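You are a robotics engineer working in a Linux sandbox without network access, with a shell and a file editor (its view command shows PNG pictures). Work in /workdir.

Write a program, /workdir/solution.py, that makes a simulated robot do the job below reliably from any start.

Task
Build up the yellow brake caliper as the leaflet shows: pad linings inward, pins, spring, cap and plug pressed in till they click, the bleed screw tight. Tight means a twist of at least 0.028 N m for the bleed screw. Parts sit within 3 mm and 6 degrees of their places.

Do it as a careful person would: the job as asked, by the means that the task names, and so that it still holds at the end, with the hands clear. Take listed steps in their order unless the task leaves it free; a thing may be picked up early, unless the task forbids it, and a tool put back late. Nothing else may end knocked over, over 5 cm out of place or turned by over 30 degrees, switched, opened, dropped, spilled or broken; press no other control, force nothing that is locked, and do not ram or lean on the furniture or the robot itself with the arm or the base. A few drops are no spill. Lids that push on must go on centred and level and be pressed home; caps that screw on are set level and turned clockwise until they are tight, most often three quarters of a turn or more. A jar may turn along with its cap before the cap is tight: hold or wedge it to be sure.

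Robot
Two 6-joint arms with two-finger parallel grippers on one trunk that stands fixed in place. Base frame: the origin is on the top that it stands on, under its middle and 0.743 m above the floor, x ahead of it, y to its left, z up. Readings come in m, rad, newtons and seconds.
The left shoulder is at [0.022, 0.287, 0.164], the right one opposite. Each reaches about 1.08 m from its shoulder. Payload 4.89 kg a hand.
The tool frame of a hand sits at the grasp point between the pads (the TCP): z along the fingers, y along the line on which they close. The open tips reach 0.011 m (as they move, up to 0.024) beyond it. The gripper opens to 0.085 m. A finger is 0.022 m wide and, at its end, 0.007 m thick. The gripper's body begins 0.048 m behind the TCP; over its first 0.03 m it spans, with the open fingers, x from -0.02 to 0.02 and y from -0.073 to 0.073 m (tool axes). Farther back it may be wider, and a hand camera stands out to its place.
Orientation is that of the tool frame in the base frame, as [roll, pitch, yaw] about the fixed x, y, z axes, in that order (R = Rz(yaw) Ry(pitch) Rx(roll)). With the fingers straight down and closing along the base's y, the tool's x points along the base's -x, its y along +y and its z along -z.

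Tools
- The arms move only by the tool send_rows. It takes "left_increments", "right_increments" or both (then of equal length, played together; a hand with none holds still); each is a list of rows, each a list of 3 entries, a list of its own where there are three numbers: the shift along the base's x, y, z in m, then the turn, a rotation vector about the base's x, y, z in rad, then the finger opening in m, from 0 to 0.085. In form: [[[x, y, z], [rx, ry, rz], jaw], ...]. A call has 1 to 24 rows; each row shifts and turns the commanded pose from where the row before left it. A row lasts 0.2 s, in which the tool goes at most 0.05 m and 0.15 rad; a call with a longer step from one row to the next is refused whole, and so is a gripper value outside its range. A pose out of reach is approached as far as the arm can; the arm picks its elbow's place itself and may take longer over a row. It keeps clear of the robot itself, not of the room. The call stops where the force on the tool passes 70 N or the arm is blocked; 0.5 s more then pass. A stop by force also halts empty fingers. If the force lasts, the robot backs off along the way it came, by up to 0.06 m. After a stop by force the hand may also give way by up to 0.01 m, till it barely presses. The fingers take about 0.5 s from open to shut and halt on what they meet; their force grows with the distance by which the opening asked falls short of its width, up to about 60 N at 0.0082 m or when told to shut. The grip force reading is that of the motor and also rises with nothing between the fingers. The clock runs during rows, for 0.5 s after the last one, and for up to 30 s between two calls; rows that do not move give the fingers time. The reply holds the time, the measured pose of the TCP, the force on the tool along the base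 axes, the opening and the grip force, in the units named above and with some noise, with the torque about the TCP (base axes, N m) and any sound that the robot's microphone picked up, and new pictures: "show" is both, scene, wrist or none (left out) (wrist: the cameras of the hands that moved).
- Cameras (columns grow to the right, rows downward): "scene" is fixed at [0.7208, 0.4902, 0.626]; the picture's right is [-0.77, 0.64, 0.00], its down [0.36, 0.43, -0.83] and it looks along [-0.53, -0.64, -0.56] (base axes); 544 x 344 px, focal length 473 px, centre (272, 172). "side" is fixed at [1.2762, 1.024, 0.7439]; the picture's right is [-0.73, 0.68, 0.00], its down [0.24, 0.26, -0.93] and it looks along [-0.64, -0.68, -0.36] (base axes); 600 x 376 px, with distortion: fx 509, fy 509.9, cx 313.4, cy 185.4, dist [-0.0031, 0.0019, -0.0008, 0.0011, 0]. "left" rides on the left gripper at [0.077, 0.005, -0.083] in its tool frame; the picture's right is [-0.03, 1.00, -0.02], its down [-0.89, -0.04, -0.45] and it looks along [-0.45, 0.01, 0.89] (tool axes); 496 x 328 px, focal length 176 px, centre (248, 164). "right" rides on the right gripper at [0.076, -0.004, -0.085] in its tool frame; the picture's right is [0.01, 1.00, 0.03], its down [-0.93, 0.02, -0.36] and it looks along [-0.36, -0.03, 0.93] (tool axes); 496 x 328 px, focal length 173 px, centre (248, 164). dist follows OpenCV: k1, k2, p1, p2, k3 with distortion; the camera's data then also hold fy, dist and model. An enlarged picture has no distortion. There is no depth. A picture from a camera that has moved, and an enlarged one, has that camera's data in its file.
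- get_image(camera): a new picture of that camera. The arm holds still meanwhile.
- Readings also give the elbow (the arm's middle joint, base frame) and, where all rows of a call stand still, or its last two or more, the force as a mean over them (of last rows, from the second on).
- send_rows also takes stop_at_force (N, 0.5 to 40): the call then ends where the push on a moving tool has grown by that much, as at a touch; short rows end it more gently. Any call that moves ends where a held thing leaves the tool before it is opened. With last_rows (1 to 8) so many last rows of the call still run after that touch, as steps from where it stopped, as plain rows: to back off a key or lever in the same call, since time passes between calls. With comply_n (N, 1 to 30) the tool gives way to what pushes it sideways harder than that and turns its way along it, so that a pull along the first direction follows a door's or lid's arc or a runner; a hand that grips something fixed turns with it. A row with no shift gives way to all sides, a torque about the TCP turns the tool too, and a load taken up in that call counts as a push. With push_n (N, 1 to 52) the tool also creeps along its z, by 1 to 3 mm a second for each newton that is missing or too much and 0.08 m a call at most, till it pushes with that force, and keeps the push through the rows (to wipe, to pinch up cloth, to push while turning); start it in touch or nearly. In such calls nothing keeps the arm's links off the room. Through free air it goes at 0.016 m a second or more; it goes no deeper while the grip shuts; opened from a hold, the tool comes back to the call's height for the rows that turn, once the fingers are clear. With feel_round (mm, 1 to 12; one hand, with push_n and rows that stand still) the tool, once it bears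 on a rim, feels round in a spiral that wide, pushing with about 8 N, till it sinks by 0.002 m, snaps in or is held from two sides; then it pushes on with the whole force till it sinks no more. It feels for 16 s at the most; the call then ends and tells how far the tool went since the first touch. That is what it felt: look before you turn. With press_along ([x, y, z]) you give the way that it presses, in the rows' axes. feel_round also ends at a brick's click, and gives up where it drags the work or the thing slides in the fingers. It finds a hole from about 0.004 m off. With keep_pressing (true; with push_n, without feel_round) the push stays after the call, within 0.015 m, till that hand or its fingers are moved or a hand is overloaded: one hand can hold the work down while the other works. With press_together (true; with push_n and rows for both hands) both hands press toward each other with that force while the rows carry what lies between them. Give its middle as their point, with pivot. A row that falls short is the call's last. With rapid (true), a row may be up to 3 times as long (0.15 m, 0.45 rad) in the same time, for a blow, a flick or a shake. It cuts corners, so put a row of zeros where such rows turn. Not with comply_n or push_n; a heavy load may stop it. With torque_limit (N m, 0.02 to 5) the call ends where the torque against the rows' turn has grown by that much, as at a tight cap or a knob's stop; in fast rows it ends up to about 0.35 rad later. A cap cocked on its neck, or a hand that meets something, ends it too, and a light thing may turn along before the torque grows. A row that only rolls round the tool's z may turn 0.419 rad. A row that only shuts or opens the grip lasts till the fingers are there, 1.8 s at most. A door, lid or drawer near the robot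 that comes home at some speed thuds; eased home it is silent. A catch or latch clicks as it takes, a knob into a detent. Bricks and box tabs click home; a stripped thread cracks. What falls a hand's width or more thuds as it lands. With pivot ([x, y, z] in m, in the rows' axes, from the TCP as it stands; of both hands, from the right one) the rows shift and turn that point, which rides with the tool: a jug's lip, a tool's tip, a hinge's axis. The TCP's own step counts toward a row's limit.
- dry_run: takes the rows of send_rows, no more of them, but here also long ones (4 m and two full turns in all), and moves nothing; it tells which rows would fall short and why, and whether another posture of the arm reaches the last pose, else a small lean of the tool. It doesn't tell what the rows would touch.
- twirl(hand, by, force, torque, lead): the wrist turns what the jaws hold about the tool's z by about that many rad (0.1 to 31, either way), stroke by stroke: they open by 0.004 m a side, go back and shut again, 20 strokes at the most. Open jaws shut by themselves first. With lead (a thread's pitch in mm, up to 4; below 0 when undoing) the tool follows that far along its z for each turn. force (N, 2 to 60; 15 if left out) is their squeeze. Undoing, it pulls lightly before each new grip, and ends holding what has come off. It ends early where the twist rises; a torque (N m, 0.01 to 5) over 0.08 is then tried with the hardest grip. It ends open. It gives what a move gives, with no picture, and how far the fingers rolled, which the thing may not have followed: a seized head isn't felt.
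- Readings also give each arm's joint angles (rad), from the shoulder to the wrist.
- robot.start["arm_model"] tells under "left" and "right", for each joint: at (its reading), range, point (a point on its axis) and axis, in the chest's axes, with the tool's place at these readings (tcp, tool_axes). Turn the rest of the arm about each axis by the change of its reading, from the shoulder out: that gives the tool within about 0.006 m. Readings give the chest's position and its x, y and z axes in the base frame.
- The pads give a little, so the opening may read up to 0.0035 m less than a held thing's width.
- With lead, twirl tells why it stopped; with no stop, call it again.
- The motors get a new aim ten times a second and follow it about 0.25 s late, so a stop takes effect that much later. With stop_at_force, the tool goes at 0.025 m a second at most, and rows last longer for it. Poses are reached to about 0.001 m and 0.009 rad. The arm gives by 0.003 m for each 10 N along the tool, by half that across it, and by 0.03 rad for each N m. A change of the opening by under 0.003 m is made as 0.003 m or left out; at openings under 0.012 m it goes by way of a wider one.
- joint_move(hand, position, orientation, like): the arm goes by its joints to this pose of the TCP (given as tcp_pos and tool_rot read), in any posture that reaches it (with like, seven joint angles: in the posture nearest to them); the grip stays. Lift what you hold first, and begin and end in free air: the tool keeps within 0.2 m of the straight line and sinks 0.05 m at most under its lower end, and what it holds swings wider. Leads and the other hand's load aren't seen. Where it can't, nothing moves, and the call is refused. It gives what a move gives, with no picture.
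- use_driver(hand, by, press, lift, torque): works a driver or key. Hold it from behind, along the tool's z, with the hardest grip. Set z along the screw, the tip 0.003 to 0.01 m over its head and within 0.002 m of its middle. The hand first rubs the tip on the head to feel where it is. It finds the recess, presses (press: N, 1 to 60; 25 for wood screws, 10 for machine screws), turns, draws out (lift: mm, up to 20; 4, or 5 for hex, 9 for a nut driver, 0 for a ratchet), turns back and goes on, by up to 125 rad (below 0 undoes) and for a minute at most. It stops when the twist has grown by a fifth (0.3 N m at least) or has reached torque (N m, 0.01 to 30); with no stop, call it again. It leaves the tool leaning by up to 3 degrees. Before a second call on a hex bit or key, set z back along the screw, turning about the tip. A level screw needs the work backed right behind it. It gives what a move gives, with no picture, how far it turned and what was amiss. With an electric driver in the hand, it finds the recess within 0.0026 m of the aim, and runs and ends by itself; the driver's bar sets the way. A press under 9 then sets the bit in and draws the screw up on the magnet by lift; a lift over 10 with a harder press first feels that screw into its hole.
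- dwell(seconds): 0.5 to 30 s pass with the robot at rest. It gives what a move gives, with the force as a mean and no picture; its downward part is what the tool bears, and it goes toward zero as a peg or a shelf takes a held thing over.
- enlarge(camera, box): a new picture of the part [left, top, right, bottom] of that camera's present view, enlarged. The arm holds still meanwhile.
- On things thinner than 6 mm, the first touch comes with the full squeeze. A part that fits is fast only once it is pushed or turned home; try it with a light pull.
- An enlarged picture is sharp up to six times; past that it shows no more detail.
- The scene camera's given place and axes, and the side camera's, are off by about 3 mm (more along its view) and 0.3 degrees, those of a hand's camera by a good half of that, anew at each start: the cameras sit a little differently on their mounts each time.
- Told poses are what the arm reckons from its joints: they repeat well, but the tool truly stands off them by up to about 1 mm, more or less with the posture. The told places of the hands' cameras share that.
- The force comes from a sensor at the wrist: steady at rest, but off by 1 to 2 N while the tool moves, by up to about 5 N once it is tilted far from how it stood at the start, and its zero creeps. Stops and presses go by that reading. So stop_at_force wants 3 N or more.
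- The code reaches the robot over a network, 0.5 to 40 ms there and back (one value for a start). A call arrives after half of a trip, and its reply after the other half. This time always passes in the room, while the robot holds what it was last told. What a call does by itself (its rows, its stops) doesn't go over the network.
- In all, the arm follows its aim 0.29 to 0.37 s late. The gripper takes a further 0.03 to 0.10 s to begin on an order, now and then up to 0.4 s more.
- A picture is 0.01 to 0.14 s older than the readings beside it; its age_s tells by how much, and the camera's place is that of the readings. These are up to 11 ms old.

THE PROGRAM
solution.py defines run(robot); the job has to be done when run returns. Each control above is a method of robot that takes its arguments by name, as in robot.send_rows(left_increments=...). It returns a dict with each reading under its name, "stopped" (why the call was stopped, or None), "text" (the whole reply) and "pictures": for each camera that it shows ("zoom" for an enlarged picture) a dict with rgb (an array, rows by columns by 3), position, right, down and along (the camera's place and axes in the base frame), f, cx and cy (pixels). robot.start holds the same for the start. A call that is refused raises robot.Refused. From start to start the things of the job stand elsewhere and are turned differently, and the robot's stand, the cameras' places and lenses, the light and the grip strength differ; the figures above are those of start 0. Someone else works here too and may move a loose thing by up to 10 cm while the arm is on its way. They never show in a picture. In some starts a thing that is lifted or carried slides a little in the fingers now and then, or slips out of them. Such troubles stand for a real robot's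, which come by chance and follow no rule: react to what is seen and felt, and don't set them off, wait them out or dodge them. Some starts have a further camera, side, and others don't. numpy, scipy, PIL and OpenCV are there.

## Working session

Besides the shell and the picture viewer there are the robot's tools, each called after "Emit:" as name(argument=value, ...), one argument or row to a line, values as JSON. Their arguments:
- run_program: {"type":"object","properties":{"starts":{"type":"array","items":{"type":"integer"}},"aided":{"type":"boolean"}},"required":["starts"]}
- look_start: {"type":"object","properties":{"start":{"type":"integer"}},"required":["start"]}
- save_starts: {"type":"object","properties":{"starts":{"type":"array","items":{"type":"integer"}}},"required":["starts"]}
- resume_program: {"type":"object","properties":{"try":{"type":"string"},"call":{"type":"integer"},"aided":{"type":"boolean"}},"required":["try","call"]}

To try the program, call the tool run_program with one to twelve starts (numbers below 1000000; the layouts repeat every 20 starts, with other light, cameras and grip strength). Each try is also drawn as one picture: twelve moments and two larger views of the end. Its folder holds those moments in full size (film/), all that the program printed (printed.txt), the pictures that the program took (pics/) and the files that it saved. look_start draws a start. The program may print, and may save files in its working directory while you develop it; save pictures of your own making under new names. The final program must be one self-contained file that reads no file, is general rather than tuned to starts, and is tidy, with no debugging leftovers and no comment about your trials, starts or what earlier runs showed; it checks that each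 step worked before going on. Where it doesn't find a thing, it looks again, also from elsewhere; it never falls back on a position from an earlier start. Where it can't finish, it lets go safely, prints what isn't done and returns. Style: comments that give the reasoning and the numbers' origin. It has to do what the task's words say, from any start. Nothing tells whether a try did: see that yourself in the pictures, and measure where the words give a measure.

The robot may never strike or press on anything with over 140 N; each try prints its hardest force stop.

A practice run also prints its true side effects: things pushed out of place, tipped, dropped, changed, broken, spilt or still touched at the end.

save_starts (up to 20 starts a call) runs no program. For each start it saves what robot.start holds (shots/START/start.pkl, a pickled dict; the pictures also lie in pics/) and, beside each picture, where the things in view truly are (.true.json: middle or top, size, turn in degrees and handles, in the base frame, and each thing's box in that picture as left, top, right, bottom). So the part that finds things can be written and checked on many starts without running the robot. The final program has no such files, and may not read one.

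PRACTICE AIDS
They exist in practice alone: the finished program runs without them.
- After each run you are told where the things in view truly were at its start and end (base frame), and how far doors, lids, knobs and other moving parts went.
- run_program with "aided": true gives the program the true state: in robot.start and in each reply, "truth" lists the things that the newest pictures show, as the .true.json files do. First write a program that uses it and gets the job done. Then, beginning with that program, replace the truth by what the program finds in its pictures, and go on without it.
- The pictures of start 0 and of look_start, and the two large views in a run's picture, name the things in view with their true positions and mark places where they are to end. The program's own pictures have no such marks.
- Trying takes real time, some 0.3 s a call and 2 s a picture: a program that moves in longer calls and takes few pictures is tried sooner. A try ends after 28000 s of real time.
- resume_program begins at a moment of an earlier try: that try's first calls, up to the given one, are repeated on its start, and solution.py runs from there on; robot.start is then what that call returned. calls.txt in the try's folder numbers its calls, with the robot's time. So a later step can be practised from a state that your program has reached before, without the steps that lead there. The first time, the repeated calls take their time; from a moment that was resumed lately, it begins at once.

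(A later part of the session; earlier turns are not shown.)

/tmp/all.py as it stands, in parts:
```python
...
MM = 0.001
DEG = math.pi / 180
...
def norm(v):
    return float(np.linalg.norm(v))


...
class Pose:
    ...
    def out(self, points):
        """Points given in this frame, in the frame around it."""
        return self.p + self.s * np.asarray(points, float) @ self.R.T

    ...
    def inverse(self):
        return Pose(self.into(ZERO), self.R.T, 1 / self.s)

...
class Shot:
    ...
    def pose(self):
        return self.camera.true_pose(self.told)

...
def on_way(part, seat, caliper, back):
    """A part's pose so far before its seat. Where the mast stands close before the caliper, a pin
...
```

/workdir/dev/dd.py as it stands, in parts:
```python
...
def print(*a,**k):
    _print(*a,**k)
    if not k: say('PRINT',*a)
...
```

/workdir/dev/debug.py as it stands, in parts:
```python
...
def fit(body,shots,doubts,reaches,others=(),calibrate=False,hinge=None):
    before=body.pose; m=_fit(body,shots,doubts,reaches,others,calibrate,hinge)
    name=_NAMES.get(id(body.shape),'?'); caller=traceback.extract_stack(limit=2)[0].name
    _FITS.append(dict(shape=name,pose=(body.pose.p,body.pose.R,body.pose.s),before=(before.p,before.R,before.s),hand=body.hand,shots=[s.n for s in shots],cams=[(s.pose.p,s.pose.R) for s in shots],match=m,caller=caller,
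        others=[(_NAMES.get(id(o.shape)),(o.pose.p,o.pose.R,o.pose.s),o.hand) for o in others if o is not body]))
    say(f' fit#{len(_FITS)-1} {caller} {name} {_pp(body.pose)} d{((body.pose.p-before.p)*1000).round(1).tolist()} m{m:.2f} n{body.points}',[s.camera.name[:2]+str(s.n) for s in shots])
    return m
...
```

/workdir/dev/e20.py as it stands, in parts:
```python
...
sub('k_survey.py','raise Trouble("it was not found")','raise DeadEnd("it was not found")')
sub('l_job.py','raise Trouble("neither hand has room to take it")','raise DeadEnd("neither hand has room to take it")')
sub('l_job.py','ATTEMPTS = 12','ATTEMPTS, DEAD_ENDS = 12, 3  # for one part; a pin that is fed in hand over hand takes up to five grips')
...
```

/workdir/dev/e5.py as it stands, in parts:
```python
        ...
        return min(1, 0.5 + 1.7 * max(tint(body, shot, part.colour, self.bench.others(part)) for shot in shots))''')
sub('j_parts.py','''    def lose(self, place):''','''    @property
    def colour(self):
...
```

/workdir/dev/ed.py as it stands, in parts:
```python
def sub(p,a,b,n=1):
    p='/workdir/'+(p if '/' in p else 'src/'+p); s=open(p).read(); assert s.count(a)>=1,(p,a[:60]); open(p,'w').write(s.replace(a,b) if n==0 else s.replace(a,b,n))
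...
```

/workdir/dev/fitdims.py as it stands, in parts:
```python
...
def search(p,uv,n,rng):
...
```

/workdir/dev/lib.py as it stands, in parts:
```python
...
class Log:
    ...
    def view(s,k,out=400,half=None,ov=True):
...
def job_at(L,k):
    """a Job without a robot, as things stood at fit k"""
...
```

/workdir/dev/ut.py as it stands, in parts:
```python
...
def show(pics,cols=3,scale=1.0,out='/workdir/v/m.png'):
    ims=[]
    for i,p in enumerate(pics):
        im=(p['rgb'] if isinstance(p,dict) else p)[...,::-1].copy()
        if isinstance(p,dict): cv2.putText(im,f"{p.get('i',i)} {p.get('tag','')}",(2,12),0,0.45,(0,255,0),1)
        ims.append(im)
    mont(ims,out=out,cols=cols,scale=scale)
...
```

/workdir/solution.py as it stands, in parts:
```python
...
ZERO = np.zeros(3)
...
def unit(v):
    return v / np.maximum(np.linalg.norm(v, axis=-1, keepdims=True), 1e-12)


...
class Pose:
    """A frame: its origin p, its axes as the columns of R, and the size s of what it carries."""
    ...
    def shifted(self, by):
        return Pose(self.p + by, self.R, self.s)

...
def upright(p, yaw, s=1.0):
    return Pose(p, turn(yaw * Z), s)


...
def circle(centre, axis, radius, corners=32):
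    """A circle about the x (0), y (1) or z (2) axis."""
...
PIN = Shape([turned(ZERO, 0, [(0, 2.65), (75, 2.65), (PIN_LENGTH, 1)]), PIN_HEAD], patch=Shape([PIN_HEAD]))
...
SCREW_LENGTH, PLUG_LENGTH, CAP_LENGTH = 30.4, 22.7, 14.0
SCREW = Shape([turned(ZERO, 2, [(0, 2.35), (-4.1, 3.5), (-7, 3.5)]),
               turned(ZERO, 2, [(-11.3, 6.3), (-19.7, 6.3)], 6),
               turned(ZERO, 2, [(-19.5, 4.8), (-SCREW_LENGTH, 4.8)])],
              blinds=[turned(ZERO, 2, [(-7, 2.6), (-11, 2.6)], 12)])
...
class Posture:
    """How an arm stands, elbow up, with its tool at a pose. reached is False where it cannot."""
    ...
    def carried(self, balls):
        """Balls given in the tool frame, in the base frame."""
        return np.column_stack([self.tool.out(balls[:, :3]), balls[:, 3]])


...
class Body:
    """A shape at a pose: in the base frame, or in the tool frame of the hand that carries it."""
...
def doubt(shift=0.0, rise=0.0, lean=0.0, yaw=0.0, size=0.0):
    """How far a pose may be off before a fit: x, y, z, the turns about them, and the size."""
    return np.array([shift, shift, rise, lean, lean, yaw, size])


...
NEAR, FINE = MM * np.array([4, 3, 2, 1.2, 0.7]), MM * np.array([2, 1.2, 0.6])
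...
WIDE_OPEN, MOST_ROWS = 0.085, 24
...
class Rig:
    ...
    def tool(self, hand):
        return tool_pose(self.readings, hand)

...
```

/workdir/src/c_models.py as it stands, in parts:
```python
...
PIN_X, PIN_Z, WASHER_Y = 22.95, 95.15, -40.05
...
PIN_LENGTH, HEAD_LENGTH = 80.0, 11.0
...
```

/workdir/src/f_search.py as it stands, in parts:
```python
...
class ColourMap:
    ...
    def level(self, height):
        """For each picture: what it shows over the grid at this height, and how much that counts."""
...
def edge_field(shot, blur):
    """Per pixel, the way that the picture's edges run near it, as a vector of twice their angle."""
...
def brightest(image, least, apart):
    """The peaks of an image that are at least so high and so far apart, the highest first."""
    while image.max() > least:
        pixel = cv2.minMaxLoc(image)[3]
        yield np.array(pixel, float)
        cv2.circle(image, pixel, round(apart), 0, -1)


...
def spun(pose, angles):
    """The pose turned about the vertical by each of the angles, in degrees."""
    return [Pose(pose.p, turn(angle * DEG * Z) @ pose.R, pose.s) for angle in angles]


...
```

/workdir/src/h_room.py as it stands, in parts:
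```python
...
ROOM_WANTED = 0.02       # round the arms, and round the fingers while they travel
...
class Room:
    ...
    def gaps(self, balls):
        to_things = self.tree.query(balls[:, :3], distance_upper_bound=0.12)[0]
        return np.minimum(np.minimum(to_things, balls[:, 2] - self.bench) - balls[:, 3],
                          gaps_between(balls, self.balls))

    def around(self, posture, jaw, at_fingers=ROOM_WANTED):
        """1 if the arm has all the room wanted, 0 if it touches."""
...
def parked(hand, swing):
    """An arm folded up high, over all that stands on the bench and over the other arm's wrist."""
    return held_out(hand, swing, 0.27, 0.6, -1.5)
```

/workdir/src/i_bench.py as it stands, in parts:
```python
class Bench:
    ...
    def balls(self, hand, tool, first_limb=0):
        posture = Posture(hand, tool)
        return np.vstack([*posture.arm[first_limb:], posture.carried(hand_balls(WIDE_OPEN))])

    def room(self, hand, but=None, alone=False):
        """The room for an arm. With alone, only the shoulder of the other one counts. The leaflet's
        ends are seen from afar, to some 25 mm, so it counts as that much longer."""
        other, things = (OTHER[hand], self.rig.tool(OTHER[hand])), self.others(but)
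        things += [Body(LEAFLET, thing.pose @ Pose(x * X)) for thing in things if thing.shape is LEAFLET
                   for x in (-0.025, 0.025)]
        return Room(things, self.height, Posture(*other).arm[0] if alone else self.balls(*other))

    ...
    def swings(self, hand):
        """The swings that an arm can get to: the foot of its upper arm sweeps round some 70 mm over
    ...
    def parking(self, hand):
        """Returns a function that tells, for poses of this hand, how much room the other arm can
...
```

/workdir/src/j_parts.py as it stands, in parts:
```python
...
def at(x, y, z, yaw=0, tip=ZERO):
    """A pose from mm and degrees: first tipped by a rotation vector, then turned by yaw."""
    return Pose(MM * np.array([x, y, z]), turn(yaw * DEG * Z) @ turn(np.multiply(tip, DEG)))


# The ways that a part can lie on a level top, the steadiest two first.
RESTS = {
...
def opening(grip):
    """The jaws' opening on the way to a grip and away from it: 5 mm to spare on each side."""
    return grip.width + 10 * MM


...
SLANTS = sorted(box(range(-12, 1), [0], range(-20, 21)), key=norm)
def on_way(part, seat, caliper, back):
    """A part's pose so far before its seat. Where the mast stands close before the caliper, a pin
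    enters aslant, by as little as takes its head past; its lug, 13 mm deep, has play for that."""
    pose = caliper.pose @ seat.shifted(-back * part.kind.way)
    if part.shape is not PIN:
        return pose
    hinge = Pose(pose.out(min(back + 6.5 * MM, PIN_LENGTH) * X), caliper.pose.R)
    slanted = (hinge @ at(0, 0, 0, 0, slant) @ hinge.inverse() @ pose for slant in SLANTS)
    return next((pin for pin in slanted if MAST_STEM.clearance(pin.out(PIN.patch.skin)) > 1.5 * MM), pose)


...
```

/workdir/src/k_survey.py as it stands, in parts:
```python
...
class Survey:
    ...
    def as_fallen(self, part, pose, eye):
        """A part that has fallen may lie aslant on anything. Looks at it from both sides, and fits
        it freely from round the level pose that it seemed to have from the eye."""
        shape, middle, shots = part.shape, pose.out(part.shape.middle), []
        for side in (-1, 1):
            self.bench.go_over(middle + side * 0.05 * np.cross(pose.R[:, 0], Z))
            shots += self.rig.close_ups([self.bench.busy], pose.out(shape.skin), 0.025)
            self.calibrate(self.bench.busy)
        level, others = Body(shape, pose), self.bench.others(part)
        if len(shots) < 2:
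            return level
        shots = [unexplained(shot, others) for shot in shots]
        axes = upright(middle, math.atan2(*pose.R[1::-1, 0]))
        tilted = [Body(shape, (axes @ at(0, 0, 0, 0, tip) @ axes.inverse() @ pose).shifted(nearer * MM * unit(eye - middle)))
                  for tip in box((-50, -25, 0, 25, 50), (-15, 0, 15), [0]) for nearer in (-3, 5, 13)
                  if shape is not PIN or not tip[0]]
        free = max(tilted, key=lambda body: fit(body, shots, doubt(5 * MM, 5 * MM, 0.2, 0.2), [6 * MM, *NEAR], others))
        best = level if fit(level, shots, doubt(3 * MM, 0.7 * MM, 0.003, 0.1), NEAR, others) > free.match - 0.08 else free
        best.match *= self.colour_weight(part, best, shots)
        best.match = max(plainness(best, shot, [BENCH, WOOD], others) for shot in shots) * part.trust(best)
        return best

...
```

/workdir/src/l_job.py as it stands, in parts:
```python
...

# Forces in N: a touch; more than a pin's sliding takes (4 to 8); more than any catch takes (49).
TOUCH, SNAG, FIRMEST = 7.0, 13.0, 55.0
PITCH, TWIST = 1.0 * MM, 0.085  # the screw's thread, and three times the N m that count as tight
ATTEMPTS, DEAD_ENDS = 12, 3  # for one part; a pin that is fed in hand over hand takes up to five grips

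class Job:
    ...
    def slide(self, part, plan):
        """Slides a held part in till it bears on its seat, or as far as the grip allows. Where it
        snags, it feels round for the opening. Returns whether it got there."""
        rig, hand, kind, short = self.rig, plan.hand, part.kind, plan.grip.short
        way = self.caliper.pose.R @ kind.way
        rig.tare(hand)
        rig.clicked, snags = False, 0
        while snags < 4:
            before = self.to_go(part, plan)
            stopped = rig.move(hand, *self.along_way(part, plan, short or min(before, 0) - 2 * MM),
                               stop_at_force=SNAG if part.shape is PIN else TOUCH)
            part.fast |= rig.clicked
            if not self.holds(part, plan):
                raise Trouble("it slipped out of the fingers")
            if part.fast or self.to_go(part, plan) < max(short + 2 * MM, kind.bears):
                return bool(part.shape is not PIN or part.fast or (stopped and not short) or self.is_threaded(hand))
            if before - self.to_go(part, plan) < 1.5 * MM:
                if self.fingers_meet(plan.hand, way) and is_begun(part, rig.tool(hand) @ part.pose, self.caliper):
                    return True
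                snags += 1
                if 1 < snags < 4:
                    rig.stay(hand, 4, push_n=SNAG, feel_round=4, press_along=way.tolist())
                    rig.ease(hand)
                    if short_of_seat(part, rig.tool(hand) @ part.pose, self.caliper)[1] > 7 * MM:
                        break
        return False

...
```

```bash
cd /workdir/dev && cat > t47.py <<'EOF'
from lib import *
L=Log('045_start123')
J,part,b=job_at(L,213)
cal=J.caliper; print(cal.pose.p,cal.pose.yaw/DEG,cal.pose.s)
for p in J.parts[2:4]:
  for back in (90,86,82,78,74,70,65,60,55,50):
    q=on_way(p,p.seat,cal,back*MM); r=cal.pose.inverse()@q
    print(p.name,back,(q.p*1000).round(1),(Rotation.from_matrix(r.R@p.seat.R.T).as_rotvec()/DEG).round(1),(r.out(p.kind.nose)*1000).round(1))
print(PIN_LENGTH,WASHER_Y,PIN_X,PIN_Z)
show(L.view(213,500)+L.view(221,500),3)
EOF
python t47.py; grep -n "PIN\b\|PIN_\|WASHER" ../src/c_models.py
```

```text
[ 0.1325  0.0503 -0.0022] -85.07135648273565 1.018544697317796
first pin 90 [-1.4 62.2 94.8] [ 0. -0.  0.] [-22.9 -50.1  95.1]
first pin 86 [ 2.6 62.5 94.8] [ 0. -0.  0.] [-22.9 -46.1  95.2]
first pin 82 [ 6.7 62.9 94.8] [ 0. -0.  0.] [-22.9 -42.1  95.2]
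first pin 78 [10.7 63.2 94.8] [ 0. -0.  0.] [-23.  -38.1  95.1]
first pin 74 [14.8 63.6 94.8] [ 0. -0.  0.] [-22.9 -34.   95.1]
first pin 70 [18.9 63.9 94.8] [ 0. -0.  0.] [-22.9 -30.1  95.1]
first pin 65 [23.9 64.4 94.8] [ 0. -0.  0.] [-22.9 -25.1  95.2]
first pin 60 [29.  64.8 94.8] [ 0. -0.  0.] [-22.9 -20.   95.1]
first pin 55 [34.1 65.2 94.8] [ 0. -0.  0.] [-22.9 -15.   95.1]
first pin 50 [39.2 65.7 94.7] [ 0. -0.  0.] [-22.9 -10.   95.1]
second pin 90 [ 2.3 27.6 96.5] [-1. -0. -7.] [ 20.9 -49.9  95.4]
second pin 86 [ 6.4 27.4 96.4] [-1. -0. -7.] [ 21.4 -46.   95.4]
second pin 82 [10.4 27.3 96.3] [-1. -0. -7.] [ 21.9 -42.   95.3]
second pin 78 [14.5 25.6 97.8] [-2. -0. -6.] [ 22.5 -38.   95.3]
second pin 74 [18.6 24.1 97.6] [-2. -0. -5.] [ 22.9 -34.   95.2]
second pin 70 [22.7 21.4 97.5] [-2. -0. -3.] [ 23.1 -30.1  95. ]
second pin 65 [28.  17.8 97.3] [-2. -0.  0.] [ 23.  -25.1  94.9]
second pin 60 [33.1 18.2 97.1] [-2. -0.  0.] [ 23.  -20.1  94.7]
second pin 55 [38.1 18.7 95.8] [-1.  0. -0.] [ 23.  -15.1  94.8]
second pin 50 [43.2 19.1 94.8] [ 0. -0.  0.] [ 23.  -10.   95.1]
80.0 -40.05 22.95 95.15
6:PIN_X, PIN_Z, WASHER_Y = 22.95, 95.15, -40.05
21:        boss, washer = (side * BOSS_X, BOSS_Y, 0), (side * PIN_X, 0, PIN_Z)
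25:            turned(washer, 1, [(-38.4, 6.8), (WASHER_Y, 6.8)]),
32:                  (circle((side * PIN_X, WASHER_Y, PIN_Z), 1, 4.25), -Y)]
38:                           box((side * PIN_X - 7, side * PIN_X + 7), lug_ys, [77])]),
96:PIN_LENGTH, HEAD_LENGTH = 80.0, 11.0
97:PIN_HEAD = turned(ZERO, 0, [(-HEAD_LENGTH, 4.7), (0, 4.7)])
98:PIN = Shape([turned(ZERO, 0, [(0, 2.65), (75, 2.65), (PIN_LENGTH, 1)]), PIN_HEAD], patch=Shape([PIN_HEAD]))
```

```bash
cd /workdir && python3 - <<'EOF'
import glob,re,numpy as np,collections
R=collections.defaultdict(list)
for d in sorted(glob.glob('runs/04[0-5]_start*')+glob.glob('runs/03[5-9]_start*')):
    try: T=open(d+'/trace.txt').read().splitlines()
    except: continue
    part=None; prev=[]
    for l in T:
        m=re.search(r'PLAN (.*?) (left|right)',l)
        if m: part=m[1]; prev=[]
        m=re.search(r' F \[(.*?)\]',l)
        if m:
            f=np.linalg.norm([float(x) for x in m[1].split(',')]); prev.append(f)
            if 'snap' in l: R[part.split()[-1]].append((round(max(prev[-2:])),d[5:]))
for k,v in R.items():
    a=np.array([x[0] for x in v]); print(k,len(a),np.percentile(a,[0,10,50,90,97,100]),sorted(v)[-4:])
EOF
```

```text
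pin 125 [ 5.  6. 10. 16. 19. 22.] [(19, '043_start106'), (20, '041_start87'), (20, '045_start121'), (22, '045_start121')]
spring 60 [ 2.  9. 21. 43. 46. 47.] [(45, '040_start82'), (46, '043_start106'), (46, '045_start120'), (47, '045_start121')]
plug 60 [ 1.    1.   19.   44.2  49.23 51.  ] [(47, '045_start126'), (49, '043_start114'), (50, '045_start125'), (51, '043_start105')]
cap 56 [ 2.   12.   23.5  44.5  49.35 55.  ] [(48, '043_start105'), (49, '036_start90'), (50, '036_start78'), (55, '043_start114')]
```

```bash
cd /workdir && awk 'length>120 {print FILENAME":"FNR": "$0}' src/*.py; grep -n -i "start [0-9]\|layout\|trial\|earlier run\|debug\|TODO" src/*.py
```

```text
src/f_search.py:149:     return brightest(cv2.GaussianBlur(np.linalg.norm(edge_field(shot, 1.5), axis=2) ** 2, (0, 0), radius / 3), 0.01, radius)
src/h_room.py:41:         return np.array([(self.around(posture, jaw), self.gaps(posture.carried(load)).min(initial=ROOM_WANTED) / ROOM_WANTED)
src/h_room.py:62:             apart = np.array([[norm((pose.p - end.p)[:2]) + 0.05 * norm(pose.R - end.R) for end in (start, goal)] for pose in path])
src/i_bench.py:62:         stands = [(pose, self.balls(idle, pose, 1), room.around(Posture(idle, pose), WIDE_OPEN) / 3 - abs(swing - swings[0]) / 10)
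src/i_bench.py:79:         for pose in (parked(hand, min(swing, 0.3)), parked(hand, min(swing, 0.7)), parked(hand, swing), tool.shifted(0.15 * Z)):
src/i_bench.py:118:         for hand, pose in itertools.islice(((hand, pose) for hand, pose in choices if parking(hand)([pose])[0] > 0.5), 4):
src/k_survey.py:57:                 poses = [pose for size in (0.95, 1, 1.06) for pose in spun(Pose(guess.p, guess.R, size), range(-12, 13, 4))]
src/k_survey.py:201:         tilted = [Body(shape, (axes @ at(0, 0, 0, 0, tip) @ axes.inverse() @ pose).shifted(nearer * MM * unit(eye - middle)))
src/k_survey.py:205:         best = level if fit(level, shots, doubt(3 * MM, 0.7 * MM, 0.003, 0.1), NEAR, others) > free.match - 0.08 else free
src/k_survey.py:222:         doubts = np.array([*np.maximum(play, 3 * MM * np.abs(kind.way)), 0.04, 0.04, 0.1 if part.shape is SCREW else 0.02, 0])
src/k_survey.py:224:         bodies = [Body(part.shape, mouth @ at(0, 0, 0, 0, by) @ mouth.inverse() @ pose) for pose in poses for by in turns]
src/k_survey.py:294:             rings = (cap.pose.out(MM * circle(ZERO if top_shows else -CAP_LENGTH * Z, 2, radius)) for radius in (2.4, 5.2))
```

```bash
cd /workdir && cat src/b_shape.py src/c_models.py && sed -n 40,110p src/d_arm.py
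```

```text
# ---------------------------------------------------------------------------------------------
# Shapes: things as sets of convex solids, from which their visible edges follow
# ---------------------------------------------------------------------------------------------

def box(xs, ys, zs):
    return np.array(list(itertools.product(xs, ys, zs)), float)


def prism(outline, ys):
    """An outline in the x-z plane, drawn out along y."""
    return np.array([(x, y, z) for x, z in outline for y in ys], float)


def circle(centre, axis, radius, corners=32):
    """A circle about the x (0), y (1) or z (2) axis."""
    angles = np.arange(corners) * 2 * math.pi / corners
    points = np.tile(np.array(centre, float), (corners, 1))
    points[:, (axis + 1) % 3] += radius * np.cos(angles)
    points[:, (axis + 2) % 3] += radius * np.sin(angles)
    return points


def turned(centre, axis, profile, corners=32):
    """A convex turned part; profile lists (place along the axis, radius)."""
    return np.vstack([circle(np.array(centre, float) + at * np.eye(3)[axis], axis, radius, corners)
                      for at, radius in profile])


def mirrored(outline):
    return list(outline) + [(-x, z) for x, z in outline]


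class Shape:
    """solids: corner lists in mm. loops: (closed line, the way it faces), such as a hole's rim.
    blinds: solids that hide what is behind them but whose own edges are too soft to measure.
    patch: the shape of that piece whose colour tells the thing, where it is not all of one colour."""

    def __init__(self, solids, loops=(), blinds=(), patch=None):
        edges, self.hulls, self.triangles, self.patch = [], [], [], patch or self
        for number, corners in enumerate(list(solids) + list(blinds)):
            hull = ConvexHull(corners * MM)
            middle = hull.points.mean(0)
            reach = np.linalg.norm(hull.points - middle, axis=1).max()
            self.hulls.append((np.unique(hull.equations.round(7), axis=0), middle, reach))
            self.triangles += list(hull.points[hull.simplices])
            if number >= len(solids):
                continue
            normals = hull.equations[:, :3]
            for i, triangle in enumerate(hull.simplices):
                for k, j in enumerate(hull.neighbors[i]):
                    if j > i and normals[i] @ normals[j] < 0.99999:
                        edges.append((*hull.points[np.delete(triangle, k)], normals[i], normals[j]))
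        self.corners = np.vstack(list(solids) + list(blinds)) * MM
        self.middle = (self.corners.min(0) + self.corners.max(0)) / 2
        self.radius = np.linalg.norm(self.corners - self.middle, axis=1).max()
        # Faces that meet at under 25 degrees belong to a round surface: only its outline shows.
        sharp = [first @ second < math.cos(25 * DEG) for _, _, first, second in edges]
        for line, facing in loops:
            edges += [(a, b, facing, facing) for a, b in zip(line * MM, np.roll(line * MM, 1, 0))]
            sharp += [True] * len(line)
        self.start, self.end, self.face_a, self.face_b = (np.array(v) for v in zip(*edges))
        self.sharp = np.array(sharp)

    def skin(self):
        """Points all over the surface, about 4 mm apart: what the arms have to keep clear of."""
        points = []
        for a, b, c in self.triangles:
            u, v = (np.linspace(0, 1, 2 + int(norm(side) / (3 * MM))) for side in (b - a, c - a))
            u, v = (w.reshape(-1, 1) for w in np.meshgrid(u, v))
            points.append((a + u * (b - a) + v * (c - a))[(u + v)[:, 0] <= 1.001])
        points = np.vstack(points)
        return points[np.unique((points / (4 * MM)).round(), axis=0, return_index=True)[1]]

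    def clearance(self, points):
        """How far the points stay outside this shape, at the least."""
        return min((points @ planes[:, :3].T + planes[:, 3]).max(1).min() for planes, _, _ in self.hulls)

    def hides(self, eye, points, grown=-0.05 * MM):
        """Which points are hidden from the eye by this shape, grown by so much all round."""
        hidden = np.zeros(len(points), bool)
        rays = eye - points
        ways = unit(rays)
        if not np.any(np.linalg.norm(np.cross(self.middle - points, ways), axis=1) < self.radius):
            return hidden
        for planes, middle, reach in self.hulls:
            passing = np.linalg.norm(np.cross(middle - points, ways), axis=1)
            near = np.flatnonzero(~hidden & (passing < reach + 2 * max(grown, 0)))
            if not len(near):
                continue
            height = points[near] @ planes[:, :3].T + planes[:, 3] - grown
            climb = rays[near] @ planes[:, :3].T + 1e-12
            crossing = -height / climb
            enters = np.where(climb < 0, crossing, 0).max(1).clip(0)
            leaves = np.where(climb > 0, crossing, 1).min(1).clip(None, 1)
            hidden[near] = enters < leaves
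        return hidden

    def edges(self, eye, spacing):
        """Points along the edges that show from the eye, and the edges' directions there."""
        front_a = np.sum((eye - self.start) * self.face_a, 1) > 0
        front_b = np.sum((eye - self.start) * self.face_b, 1) > 0
        shown = (front_a != front_b) | (self.sharp & front_a)
        start, run = self.start[shown], (self.end - self.start)[shown]
        lengths = np.linalg.norm(run, axis=1)
        ends = np.cumsum(lengths)
        marks = np.arange(spacing / 2, ends[-1], spacing)
        edge = np.searchsorted(ends, marks)
        points = start[edge] + run[edge] * (1 - (ends[edge] - marks) / lengths[edge])[:, None]
        seen = ~self.hides(eye, points)
        return points[seen], unit(run[edge][seen])


# All measures below are in mm at size 1 and were taken from calibrated close-up pictures. The
# caliper, its parts and their holders share one size factor, which is measured at run time.

# Caliper: origin on the bench under its middle, x along the disc, y the way that the pins go in.
BOSS_X, BOSS_Y, BOSS_TOP = 53.45, 43.95, 100.8
PIN_X, PIN_Z, WASHER_Y = 22.95, 95.15, -40.05
WALL_Y, DISC_Y, BRIDGE_TOP = 26.5, 10.7, 91.5


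def caliper_shape():
    def wall(inset, top):
        return mirrored([(66.7 - inset / 2, top), (69.7 - inset, top - 3 + inset / 2),
                         (69.7 - inset, 45.4), (46.9 - inset / 2, 23.4 + inset)])

    arc = [(130 * math.sin(a), 130 * math.cos(a) - 57.55) for a in np.linspace(-0.32, 0.32, 13)]
    solids = [prism(arc + mirrored([(40, 24)]), (-DISC_Y, DISC_Y)),
              box((-100.25, 100.25), (-71.7, 71.7), (0, 6))]
    blinds = [box((-45, 45), (-30, 30), (23, 32)), box((-88, 88), (-11, 11), (6, 45))]
    loops = []
    for side in (-1, 1):
        boss, washer = (side * BOSS_X, BOSS_Y, 0), (side * PIN_X, 0, PIN_Z)
        bridge = [(39.5, BRIDGE_TOP), (63, BRIDGE_TOP), (68.7, 85.8), (68.7, 76), (37, 76), (37, 86)]
        solids += [
            turned(boss, 2, [(70, 9.3), (BOSS_TOP, 9.3)]),
            turned(washer, 1, [(-38.4, 6.8), (WASHER_Y, 6.8)]),
            prism([(side * x, z) for x, z in bridge], (-32.5, 32.5)),
            np.vstack([prism(wall(0, 78.8), [side * 26.6]), prism(wall(2, 79.15), [side * 53.45]),
                       prism(wall(0, 81.15), [side * 29.5, side * 51.45])]),
            turned((0, 0, 53.5), 1, [(side * 45, 24.8), (side * 58.2, 24.8), (side * 62.1, 21)])]
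        blinds.append(box((side * 36.9, side * 69), (-30, 30), (29, 77)))
        loops += [(circle((side * BOSS_X, BOSS_Y, BOSS_TOP), 2, 4.9), Z),
                  (circle((side * PIN_X, WASHER_Y, PIN_Z), 1, 4.25), -Y)]
        loops += [(circle((0, side * WALL_Y, 53.5), 1, r), -side * Y) for r in (20.4, 12.75)]
        for end in (-1, 1):
            lug_ys = (end * WALL_Y, end * 38.3)
            solids += [
                np.vstack([turned(washer, 1, [(y, 7) for y in lug_ys]),
                           box((side * PIN_X - 7, side * PIN_X + 7), lug_ys, [77])]),
                turned((side * 57.4, 0, 62.45), 1, [(end * 53, 7.15), (end * 56.7, 7.15)], 12)[1::2]]
            loops.append((circle((side * 90.2, end * 61.1, 7), 2, 7.8), Z))
    return Shape(solids, loops, blinds)


# Pad: origin at the top of the back plate, in the middle; the lining faces -y.
PAD_HEIGHT, PLATE_HALF, LINING_Y = 71.6, 2.36, -11.9


def pad_shape():
    plate = mirrored([(32.3, -PAD_HEIGHT), (35.85, -68), (35.85, -24.2), (31.55, -5.2), (26.85, 0)])
    lining = [(0.9, -71), (29.7, -71), (31.8, -69), (31.8, -32.8), (22.3, -29.5), (0.9, -27.1)]
    return Shape([prism(plate, (-PLATE_HALF, PLATE_HALF))] +
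                 [prism([(side * x, z) for x, z in lining], (LINING_Y, -PLATE_HALF))
                  for side in (-1, 1)])


# Rack and block: origin on the bench under the middle. The places on them are those of the parts'
# own origins.
RACK_SLOT_Y, RACK_FLOOR = 33.4, 12.3
BLOCK_TOP, CRADLE_XS, CRADLE_Y, CRADLE_Z = 18.5, (-71.25, -23.35), -40.55, 31.35


def rack_shape():
    rails = [box((-42.8, 42.8), (slot * RACK_SLOT_Y + side * 8.7, slot * RACK_SLOT_Y + side * 15.7),
                 (11, 27.6)) for slot in (-1, 1) for side in (-1, 1)]
    return Shape([box((-52.55, 52.55), (-62.15, 62.15), (0, RACK_FLOOR))] + rails)


def block_shape():
    posts = [box((x + side * 3.4, x + side * 10.1), (end * 20.3, end * 27.4), (17, 31.95))
             for x in CRADLE_XS for side in (-1, 1) for end in (-1, 1)]
    return Shape([box((-100.2, 100.2), (-71.25, 71.25), (0, BLOCK_TOP))] + posts)


# Spring: origin under its middle, level with its feet; x along it. Only the upper face shines,
# so the sheet is drawn thinner than it is.
SPRING_HEIGHT = 26.2


def spring_shape():
    half = [(7.35, SPRING_HEIGHT), (9.15, 9.9), (30.9, 9.9), (38.4, 1.3), (48.1, 1.3)]
    line = np.array([(-x, z) for x, z in half[::-1]] + half)
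    strips = [(a, b, unit(b - a)[::-1] * (0.2, -0.2)) for a, b in zip(line, line[1:])]
    return Shape([prism([a, b, b + under, a + under], (-10.55, 10.55)) for a, b, under in strips])


def leaflet_shape():
    """Origin under the middle; the printed board leans back by 30 degrees, towards +y."""
    board = prism([(-95, 0), (-92, 0), (58, 261.5), (56, 262.5)], (-207, 207))
    ribs = [prism([(-90, 2), (79, 2), (8, 174)], (x - 1, x + 1)) for x in (-124, 124)]
    base = box((-92, 95), (-207, 207), (0, 2))
    return Shape([solid[:, [1, 0, 2]] for solid in (board, base)],
                 blinds=[rib[:, [1, 0, 2]] for rib in ribs])


# Pin: origin where the shank leaves the head, x towards the point.
PIN_LENGTH, HEAD_LENGTH = 80.0, 11.0
PIN_HEAD = turned(ZERO, 0, [(-HEAD_LENGTH, 4.7), (0, 4.7)])
PIN = Shape([turned(ZERO, 0, [(0, 2.65), (75, 2.65), (PIN_LENGTH, 1)]), PIN_HEAD], patch=Shape([PIN_HEAD]))

# Screw, plug and cap: origin in the middle of the top, z up.
SCREW_LENGTH, PLUG_LENGTH, CAP_LENGTH = 30.4, 22.7, 14.0
SCREW = Shape([turned(ZERO, 2, [(0, 2.35), (-4.1, 3.5), (-7, 3.5)]),
               turned(ZERO, 2, [(-11.3, 6.3), (-19.7, 6.3)], 6),
               turned(ZERO, 2, [(-19.5, 4.8), (-SCREW_LENGTH, 4.8)])],
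              blinds=[turned(ZERO, 2, [(-7, 2.6), (-11, 2.6)], 12)])
PLUG = Shape([turned(ZERO, 2, [(0, 6.2), (-11.5, 6.2)]),
              turned(ZERO, 2, [(-11.5, 8.6), (-13.3, 8.6)]),
              turned(ZERO, 2, [(-13, 4.4), (-PLUG_LENGTH, 4.0)])])
# The cap is dead black, so its top is drawn rounded: then only its outline counts.
CAP = Shape([turned(ZERO, 2, [(1.8 * math.cos(a) - 1.8, 4.6 + 1.8 * math.sin(a))
                              for a in np.linspace(0, math.pi / 2, 5)] + [(-CAP_LENGTH, 6.4)])])
CALIPER, PAD, SPRING = caliper_shape(), pad_shape(), spring_shape()
RACK, BLOCK, LEAFLET = rack_shape(), block_shape(), leaflet_shape()

# The robot's mast, in the base frame: its leaning pole, its neck, and the bracket that juts from it.
MAST_POLE = np.vstack([circle((0, 0, 80), 2, 20.5), circle((-170, 0, 800), 2, 20.5)])
MAST_STEM = Shape([MAST_POLE, turned(ZERO, 2, [(0, 30), (90, 30)])])
MAST_VIEW = Shape([MAST_POLE, turned(ZERO, 2, [(0, 50), (45, 50)]), box((-100, 73), (-26, 26), (86, 106))])

CORNER_X, CORNER_RADIUS = 6.05, 4.95  # the fingertips' rounded corners


def finger_reach(gap):
    """How far the fingertips stand beyond the TCP: the linkage swings them out as they shut."""
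    return MM * np.interp(gap / MM, [0, 10, 20, 30, 40, 50, 60, 70, 85.3],
                          [24.2, 24.33, 24.0, 23.4, 22.3, 20.8, 18.8, 16.2, 10.96])


def finger_outline(gap):
    tip = finger_reach(gap) / MM
    return mirrored([(11, tip - 37.5)] + [
        (CORNER_X + CORNER_RADIUS * math.cos(a), tip - CORNER_RADIUS * (1 - math.sin(a)))
        for a in np.linspace(0, math.pi / 2, 6)])


def jaws_sweep(wide, shut):
    """The space in the tool frame that the two pads pass through as they shut."""
    return Shape([prism(finger_outline(shut), (side * shut / MM / 2, side * (wide / MM / 2 + 6.62)))
                  for side in (-1, 1)])


def gripper_shape(gap):
    """The gripper in the tool frame. Only the two pads are measured; the linkage just hides."""
    half, tip, outline = gap / MM / 2 * 1.004, finger_reach(gap) / MM, finger_outline(gap)
    solids, blinds = [], [box((-32, 32), (-40, 40), (-130, -66))]
    for side in (-1, 1):
        solids += [prism(outline, (side * (half + a), side * (half + b)))
                   for a, b in ((0, 1.56), (1.56, 6.62))]
        knuckle = box((-15, 15), (side * (half + 1), side * (half + 22)), (tip - 60, tip - 39))
        blinds += [box((-8.5, 8.5), (side * (half + 6.8), side * (half + 16)), (tip - 40, tip - 5)),
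                   np.vstack([knuckle, box((-21, 21), (side * 5, side * 72), (-90, -62))])]
    return Shape(solids, blinds=blinds, patch=Shape(solids))




class Posture:
    """How an arm stands, elbow up, with its tool at a pose. reached is False where it cannot."""

    def __init__(self, hand, tool):
        self.hand, self.tool = hand, tool
        mirror = MIRROR[hand]
        across, along = tool.R[:, 0] * mirror, tool.R[:, 2] * mirror
        wrist = tool.p * mirror - TOOL_LENGTH * along - SHOULDER
        spread = math.hypot(wrist[0], wrist[1])
        self.swing = math.atan2(wrist[1], wrist[0]) - math.asin(min(1, WRIST_SIDE / (spread + 1e-9)))
        ahead = np.array([math.cos(self.swing), math.sin(self.swing), 0])
        aside = np.array([-ahead[1], ahead[0], 0])
        link = unit(np.cross(along, aside))
        self.roll = math.atan2(np.cross(across, link) @ along, -link @ across)
        far = wrist - WRIST_LINK * link - WRIST_SIDE * aside
        bend = (far @ far - UPPER_ARM ** 2 - FOREARM ** 2) / (2 * UPPER_ARM * FOREARM)
        self.bend = bend = math.acos(min(1, max(-1, bend)))
        lift = math.atan2(far @ ahead, far[2]) - math.atan2(
            FOREARM * math.sin(bend), UPPER_ARM + FOREARM * math.cos(bend))
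        angles = np.array([self.swing, lift, bend, self.roll])
        self.reached = (spread > WRIST_SIDE + 0.02 and abs(along @ aside) < 0.95
                        and bool(np.all((angles > LOWEST) & (angles < HIGHEST))))
        up = math.sin(lift) * ahead + math.cos(lift) * Z
        self.limbs = [[(-0.13 * Z, ZERO, 0.07), (-0.124 * Z, -0.124 * Z, 0.097)],
                      [(0.138 * aside - 0.017 * up, 0.138 * aside + 0.43 * up, 0.075)],
                      [(UPPER_ARM * up + 0.02 * aside, far, 0.056), (far, far + WRIST_SIDE * aside, 0.05)],
                      [(wrist - 0.115 * link, wrist, 0.05), (wrist - 0.015 * along, wrist + 0.11 * along, 0.045)]]

    def arm(self):
        """Four groups of balls: foot and shoulder, upper arm, forearm, wrist."""
        return [(np.vstack([string(*limb) for limb in group]) + (*SHOULDER, 0)) * (*MIRROR[self.hand], 1)
                for group in self.limbs]

    def carried(self, balls):
        """Balls given in the tool frame, in the base frame."""
        return np.column_stack([self.tool.out(balls[:, :3]), balls[:, 3]])


def held_out(hand, swing, reach, height, roll):
    """The pose of a tool that points down, from its arm's swing and roll and its reach and height."""
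    p = SHOULDER * (1, 1, 0) + turn(swing * Z) @ (reach, WRIST_SIDE, height)
    return Pose(p * MIRROR[hand], pointing_down((swing + math.pi - roll) * MIRROR[hand][1]))


def bearings(hand, tool):
    """The inverse of held_out; a tool that leans is taken as if it were set upright."""
    x, y, _ = tool.p * MIRROR[hand] - SHOULDER
    reach = math.sqrt(max(x * x + y * y - WRIST_SIDE ** 2, 1e-4))
    swing = math.atan2(y, x) - math.atan2(WRIST_SIDE, reach)
    yaw = math.atan2(tool.R[1, 0] + tool.R[0, 1], tool.R[0, 0] - tool.R[1, 1])
    roll = Posture(hand, tool).roll
    return np.array([swing, reach, tool.p[2], roll + wrap(swing + math.pi - yaw * MIRROR[hand][1] - roll)])


def gaps_between(balls, others):
    """For each ball, the free distance to the nearest of the others."""
    return (cdist(balls[:, :3], others[:, :3]) - others[:, 3]).min(1) - balls[:, 3]
```

```bash
cd /workdir/dev && cat > e21.py <<'EOF'
from ed import *
# slide: firmer after each snag
sub('l_job.py','''# Forces in N: a touch; more than a pin's sliding takes (4 to 8); more than any catch takes (49).''',
'''# Forces in N: a touch; more than a pin's sliding takes (4 to 11); more than any catch takes (49).''')
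sub('l_job.py','''ATTEMPTS, DEAD_ENDS = 12, 3  # for one part; a pin that is fed in hand over hand takes up to five grips''',
'''ATTEMPTS, DEAD_ENDS = 12, 3  # for one part; a pin that is fed in hand over hand takes several grips''')
sub('l_job.py','''        """Slides a held part in till it bears on its seat, or as far as the grip allows. Where it
        snags, it feels round for the opening. Returns whether it got there."""''',
'''        """Slides a held part in till it bears on its seat, or as far as the grip allows. Where it
        snags, it feels round for the opening; a pin is pushed more firmly too, as one that enters
        aslant binds in its lug. Returns whether it got there."""''')
sub('l_job.py','stop_at_force=SNAG if part.shape is PIN else TOUCH)','stop_at_force=SNAG + 4 * snags if part.shape is PIN else TOUCH)')
# long lines
sub('f_search.py','''    return brightest(cv2.GaussianBlur(np.linalg.norm(edge_field(shot, 1.5), axis=2) ** 2, (0, 0), radius / 3), 0.01, radius)''',
'''    edges = np.linalg.norm(edge_field(shot, 1.5), axis=2) ** 2
    return brightest(cv2.GaussianBlur(edges, (0, 0), radius / 3), 0.01, radius)''')
sub('h_room.py','''        return np.array([(self.around(posture, jaw), self.gaps(posture.carried(load)).min(initial=ROOM_WANTED) / ROOM_WANTED)
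''','''        return np.array([(self.around(posture, jaw),
                          self.gaps(posture.carried(load)).min(initial=ROOM_WANTED) / ROOM_WANTED)
''')
sub('h_room.py','''            apart = np.array([[norm((pose.p - end.p)[:2]) + 0.05 * norm(pose.R - end.R) for end in (start, goal)] for pose in path])''',
'''            apart = np.array([[norm((pose.p - end.p)[:2]) + 0.05 * norm(pose.R - end.R) for end in (start, goal)]
                              for pose in path])''')
sub('i_bench.py','''        stands = [(pose, self.balls(idle, pose, 1), room.around(Posture(idle, pose), WIDE_OPEN) / 3 - abs(swing - swings[0]) / 10)
''','''        stands = [(pose, self.balls(idle, pose, 1),
                   room.around(Posture(idle, pose), WIDE_OPEN) / 3 - abs(swing - swings[0]) / 10)
''')
sub('i_bench.py','''        for pose in (parked(hand, min(swing, 0.3)), parked(hand, min(swing, 0.7)), parked(hand, swing), tool.shifted(0.15 * Z)):''',
'''        for pose in [parked(hand, min(swing, most)) for most in (0.3, 0.7, swing)] + [tool.shifted(0.15 * Z)]:''')
sub('i_bench.py','''        for hand, pose in itertools.islice(((hand, pose) for hand, pose in choices if parking(hand)([pose])[0] > 0.5), 4):''',
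'''        roomy = ((hand, pose) for hand, pose in choices if parking(hand)([pose])[0] > 0.5)
        for hand, pose in itertools.islice(roomy, 4):''')
sub('k_survey.py','''                poses = [pose for size in (0.95, 1, 1.06) for pose in spun(Pose(guess.p, guess.R, size), range(-12, 13, 4))]''',
'''                poses = [pose for size in (0.95, 1, 1.06)
                         for pose in spun(Pose(guess.p, guess.R, size), range(-12, 13, 4))]''')
sub('k_survey.py','''        axes = upright(middle, math.atan2(*pose.R[1::-1, 0]))
        tilted = [Body(shape, (axes @ at(0, 0, 0, 0, tip) @ axes.inverse() @ pose).shifted(nearer * MM * unit(eye - middle)))
''','''        axes = upright(middle, pose.yaw)
        tilted = [Body(shape, tipped(pose, axes, tip).shifted(nearer * MM * unit(eye - middle)))
''')
sub('k_survey.py','''        best = level if fit(level, shots, doubt(3 * MM, 0.7 * MM, 0.003, 0.1), NEAR, others) > free.match - 0.08 else free
''','''        fit(level, shots, doubt(3 * MM, 0.7 * MM, 0.003, 0.1), NEAR, others)
        best = level if level.match > free.match - 0.08 else free
''')
sub('k_survey.py','''        doubts = np.array([*np.maximum(play, 3 * MM * np.abs(kind.way)), 0.04, 0.04, 0.1 if part.shape is SCREW else 0.02, 0])
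''','''        spin = 0.1 if part.shape is SCREW else 0.02
        doubts = np.array([*np.maximum(play, 3 * MM * np.abs(kind.way)), 0.04, 0.04, spin, 0])
''')
sub('k_survey.py','''Body(part.shape, mouth @ at(0, 0, 0, 0, by) @ mouth.inverse() @ pose) for''','''Body(part.shape, tipped(pose, mouth, by)) for''')
sub('j_parts.py','''(hinge @ at(0, 0, 0, 0, slant) @ hinge.inverse() @ pose for slant in SLANTS)''','''(tipped(pose, hinge, slant) for slant in SLANTS)''')
sub('j_parts.py','''# The ways that a part can lie on a level top''','''def tipped(pose, hinge, tip):
    """A pose turned about a hinge's origin, by a rotation vector in degrees along the hinge's axes."""
    return hinge @ at(0, 0, 0, 0, tip) @ hinge.inverse() @ pose


# The ways that a part can lie on a level top''')
sub('k_survey.py','''            rings = (cap.pose.out(MM * circle(ZERO if top_shows else -CAP_LENGTH * Z, 2, radius)) for radius in (2.4, 5.2))
''','''            end = ZERO if top_shows else -CAP_LENGTH * Z
            rings = (cap.pose.out(MM * circle(end, 2, radius)) for radius in (2.4, 5.2))
''')
EOF
python e21.py && cd .. && awk 'length>120 {print FILENAME":"FNR": "$0}' src/*.py; ./mk.sh debug.py; python -m pyflakes solution.py 2>&1 | head
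```

```text
2354 solution.py
python3.13: No module named pyflakes
```

```bash
cd /workdir && cat > dev/lint.py <<'EOF'
import ast,glob,re,builtins,collections
src=''.join(open(f).read() for f in sorted(glob.glob('/workdir/src/*.py'))); t=ast.parse(src)
loads=collections.Counter(); stores=set(); attrs=collections.Counter(); attrst=set()
for n in ast.walk(t):
    if isinstance(n,ast.Name): (loads.update([n.id]) if isinstance(n.ctx,ast.Load) else stores.add(n.id))
    elif isinstance(n,ast.Attribute): (attrs.update([n.attr]) if isinstance(n.ctx,ast.Load) else attrst.add(n.attr))
    elif isinstance(n,(ast.FunctionDef,ast.ClassDef)): stores.add(n.name)
    elif isinstance(n,ast.arg): stores.add(n.arg)
    elif isinstance(n,ast.alias): stores.add(n.asname or n.name)
    elif isinstance(n,ast.ExceptHandler) and n.name: stores.add(n.name)
print('undefined',[k for k in loads if k not in stores and not hasattr(builtins,k)])
print('unused',[k for k in stores if k not in loads and k not in attrs and not k.startswith('_')],[k for k in attrst if k not in attrs])
for f in ast.walk(t):
    if isinstance(f,ast.FunctionDef):
        L={n.id for n in ast.walk(f) if isinstance(n,ast.Name) and isinstance(n.ctx,ast.Load)}
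        S={n.id for n in ast.walk(f) if isinstance(n,ast.Name) and isinstance(n.ctx,ast.Store)}|{a.arg for a in f.args.args}
        u=[x for x in S-L if x not in('_','self')]
        if u: print(f.name,u)
EOF
python dev/lint.py
```

```text
undefined []
unused [] []
```

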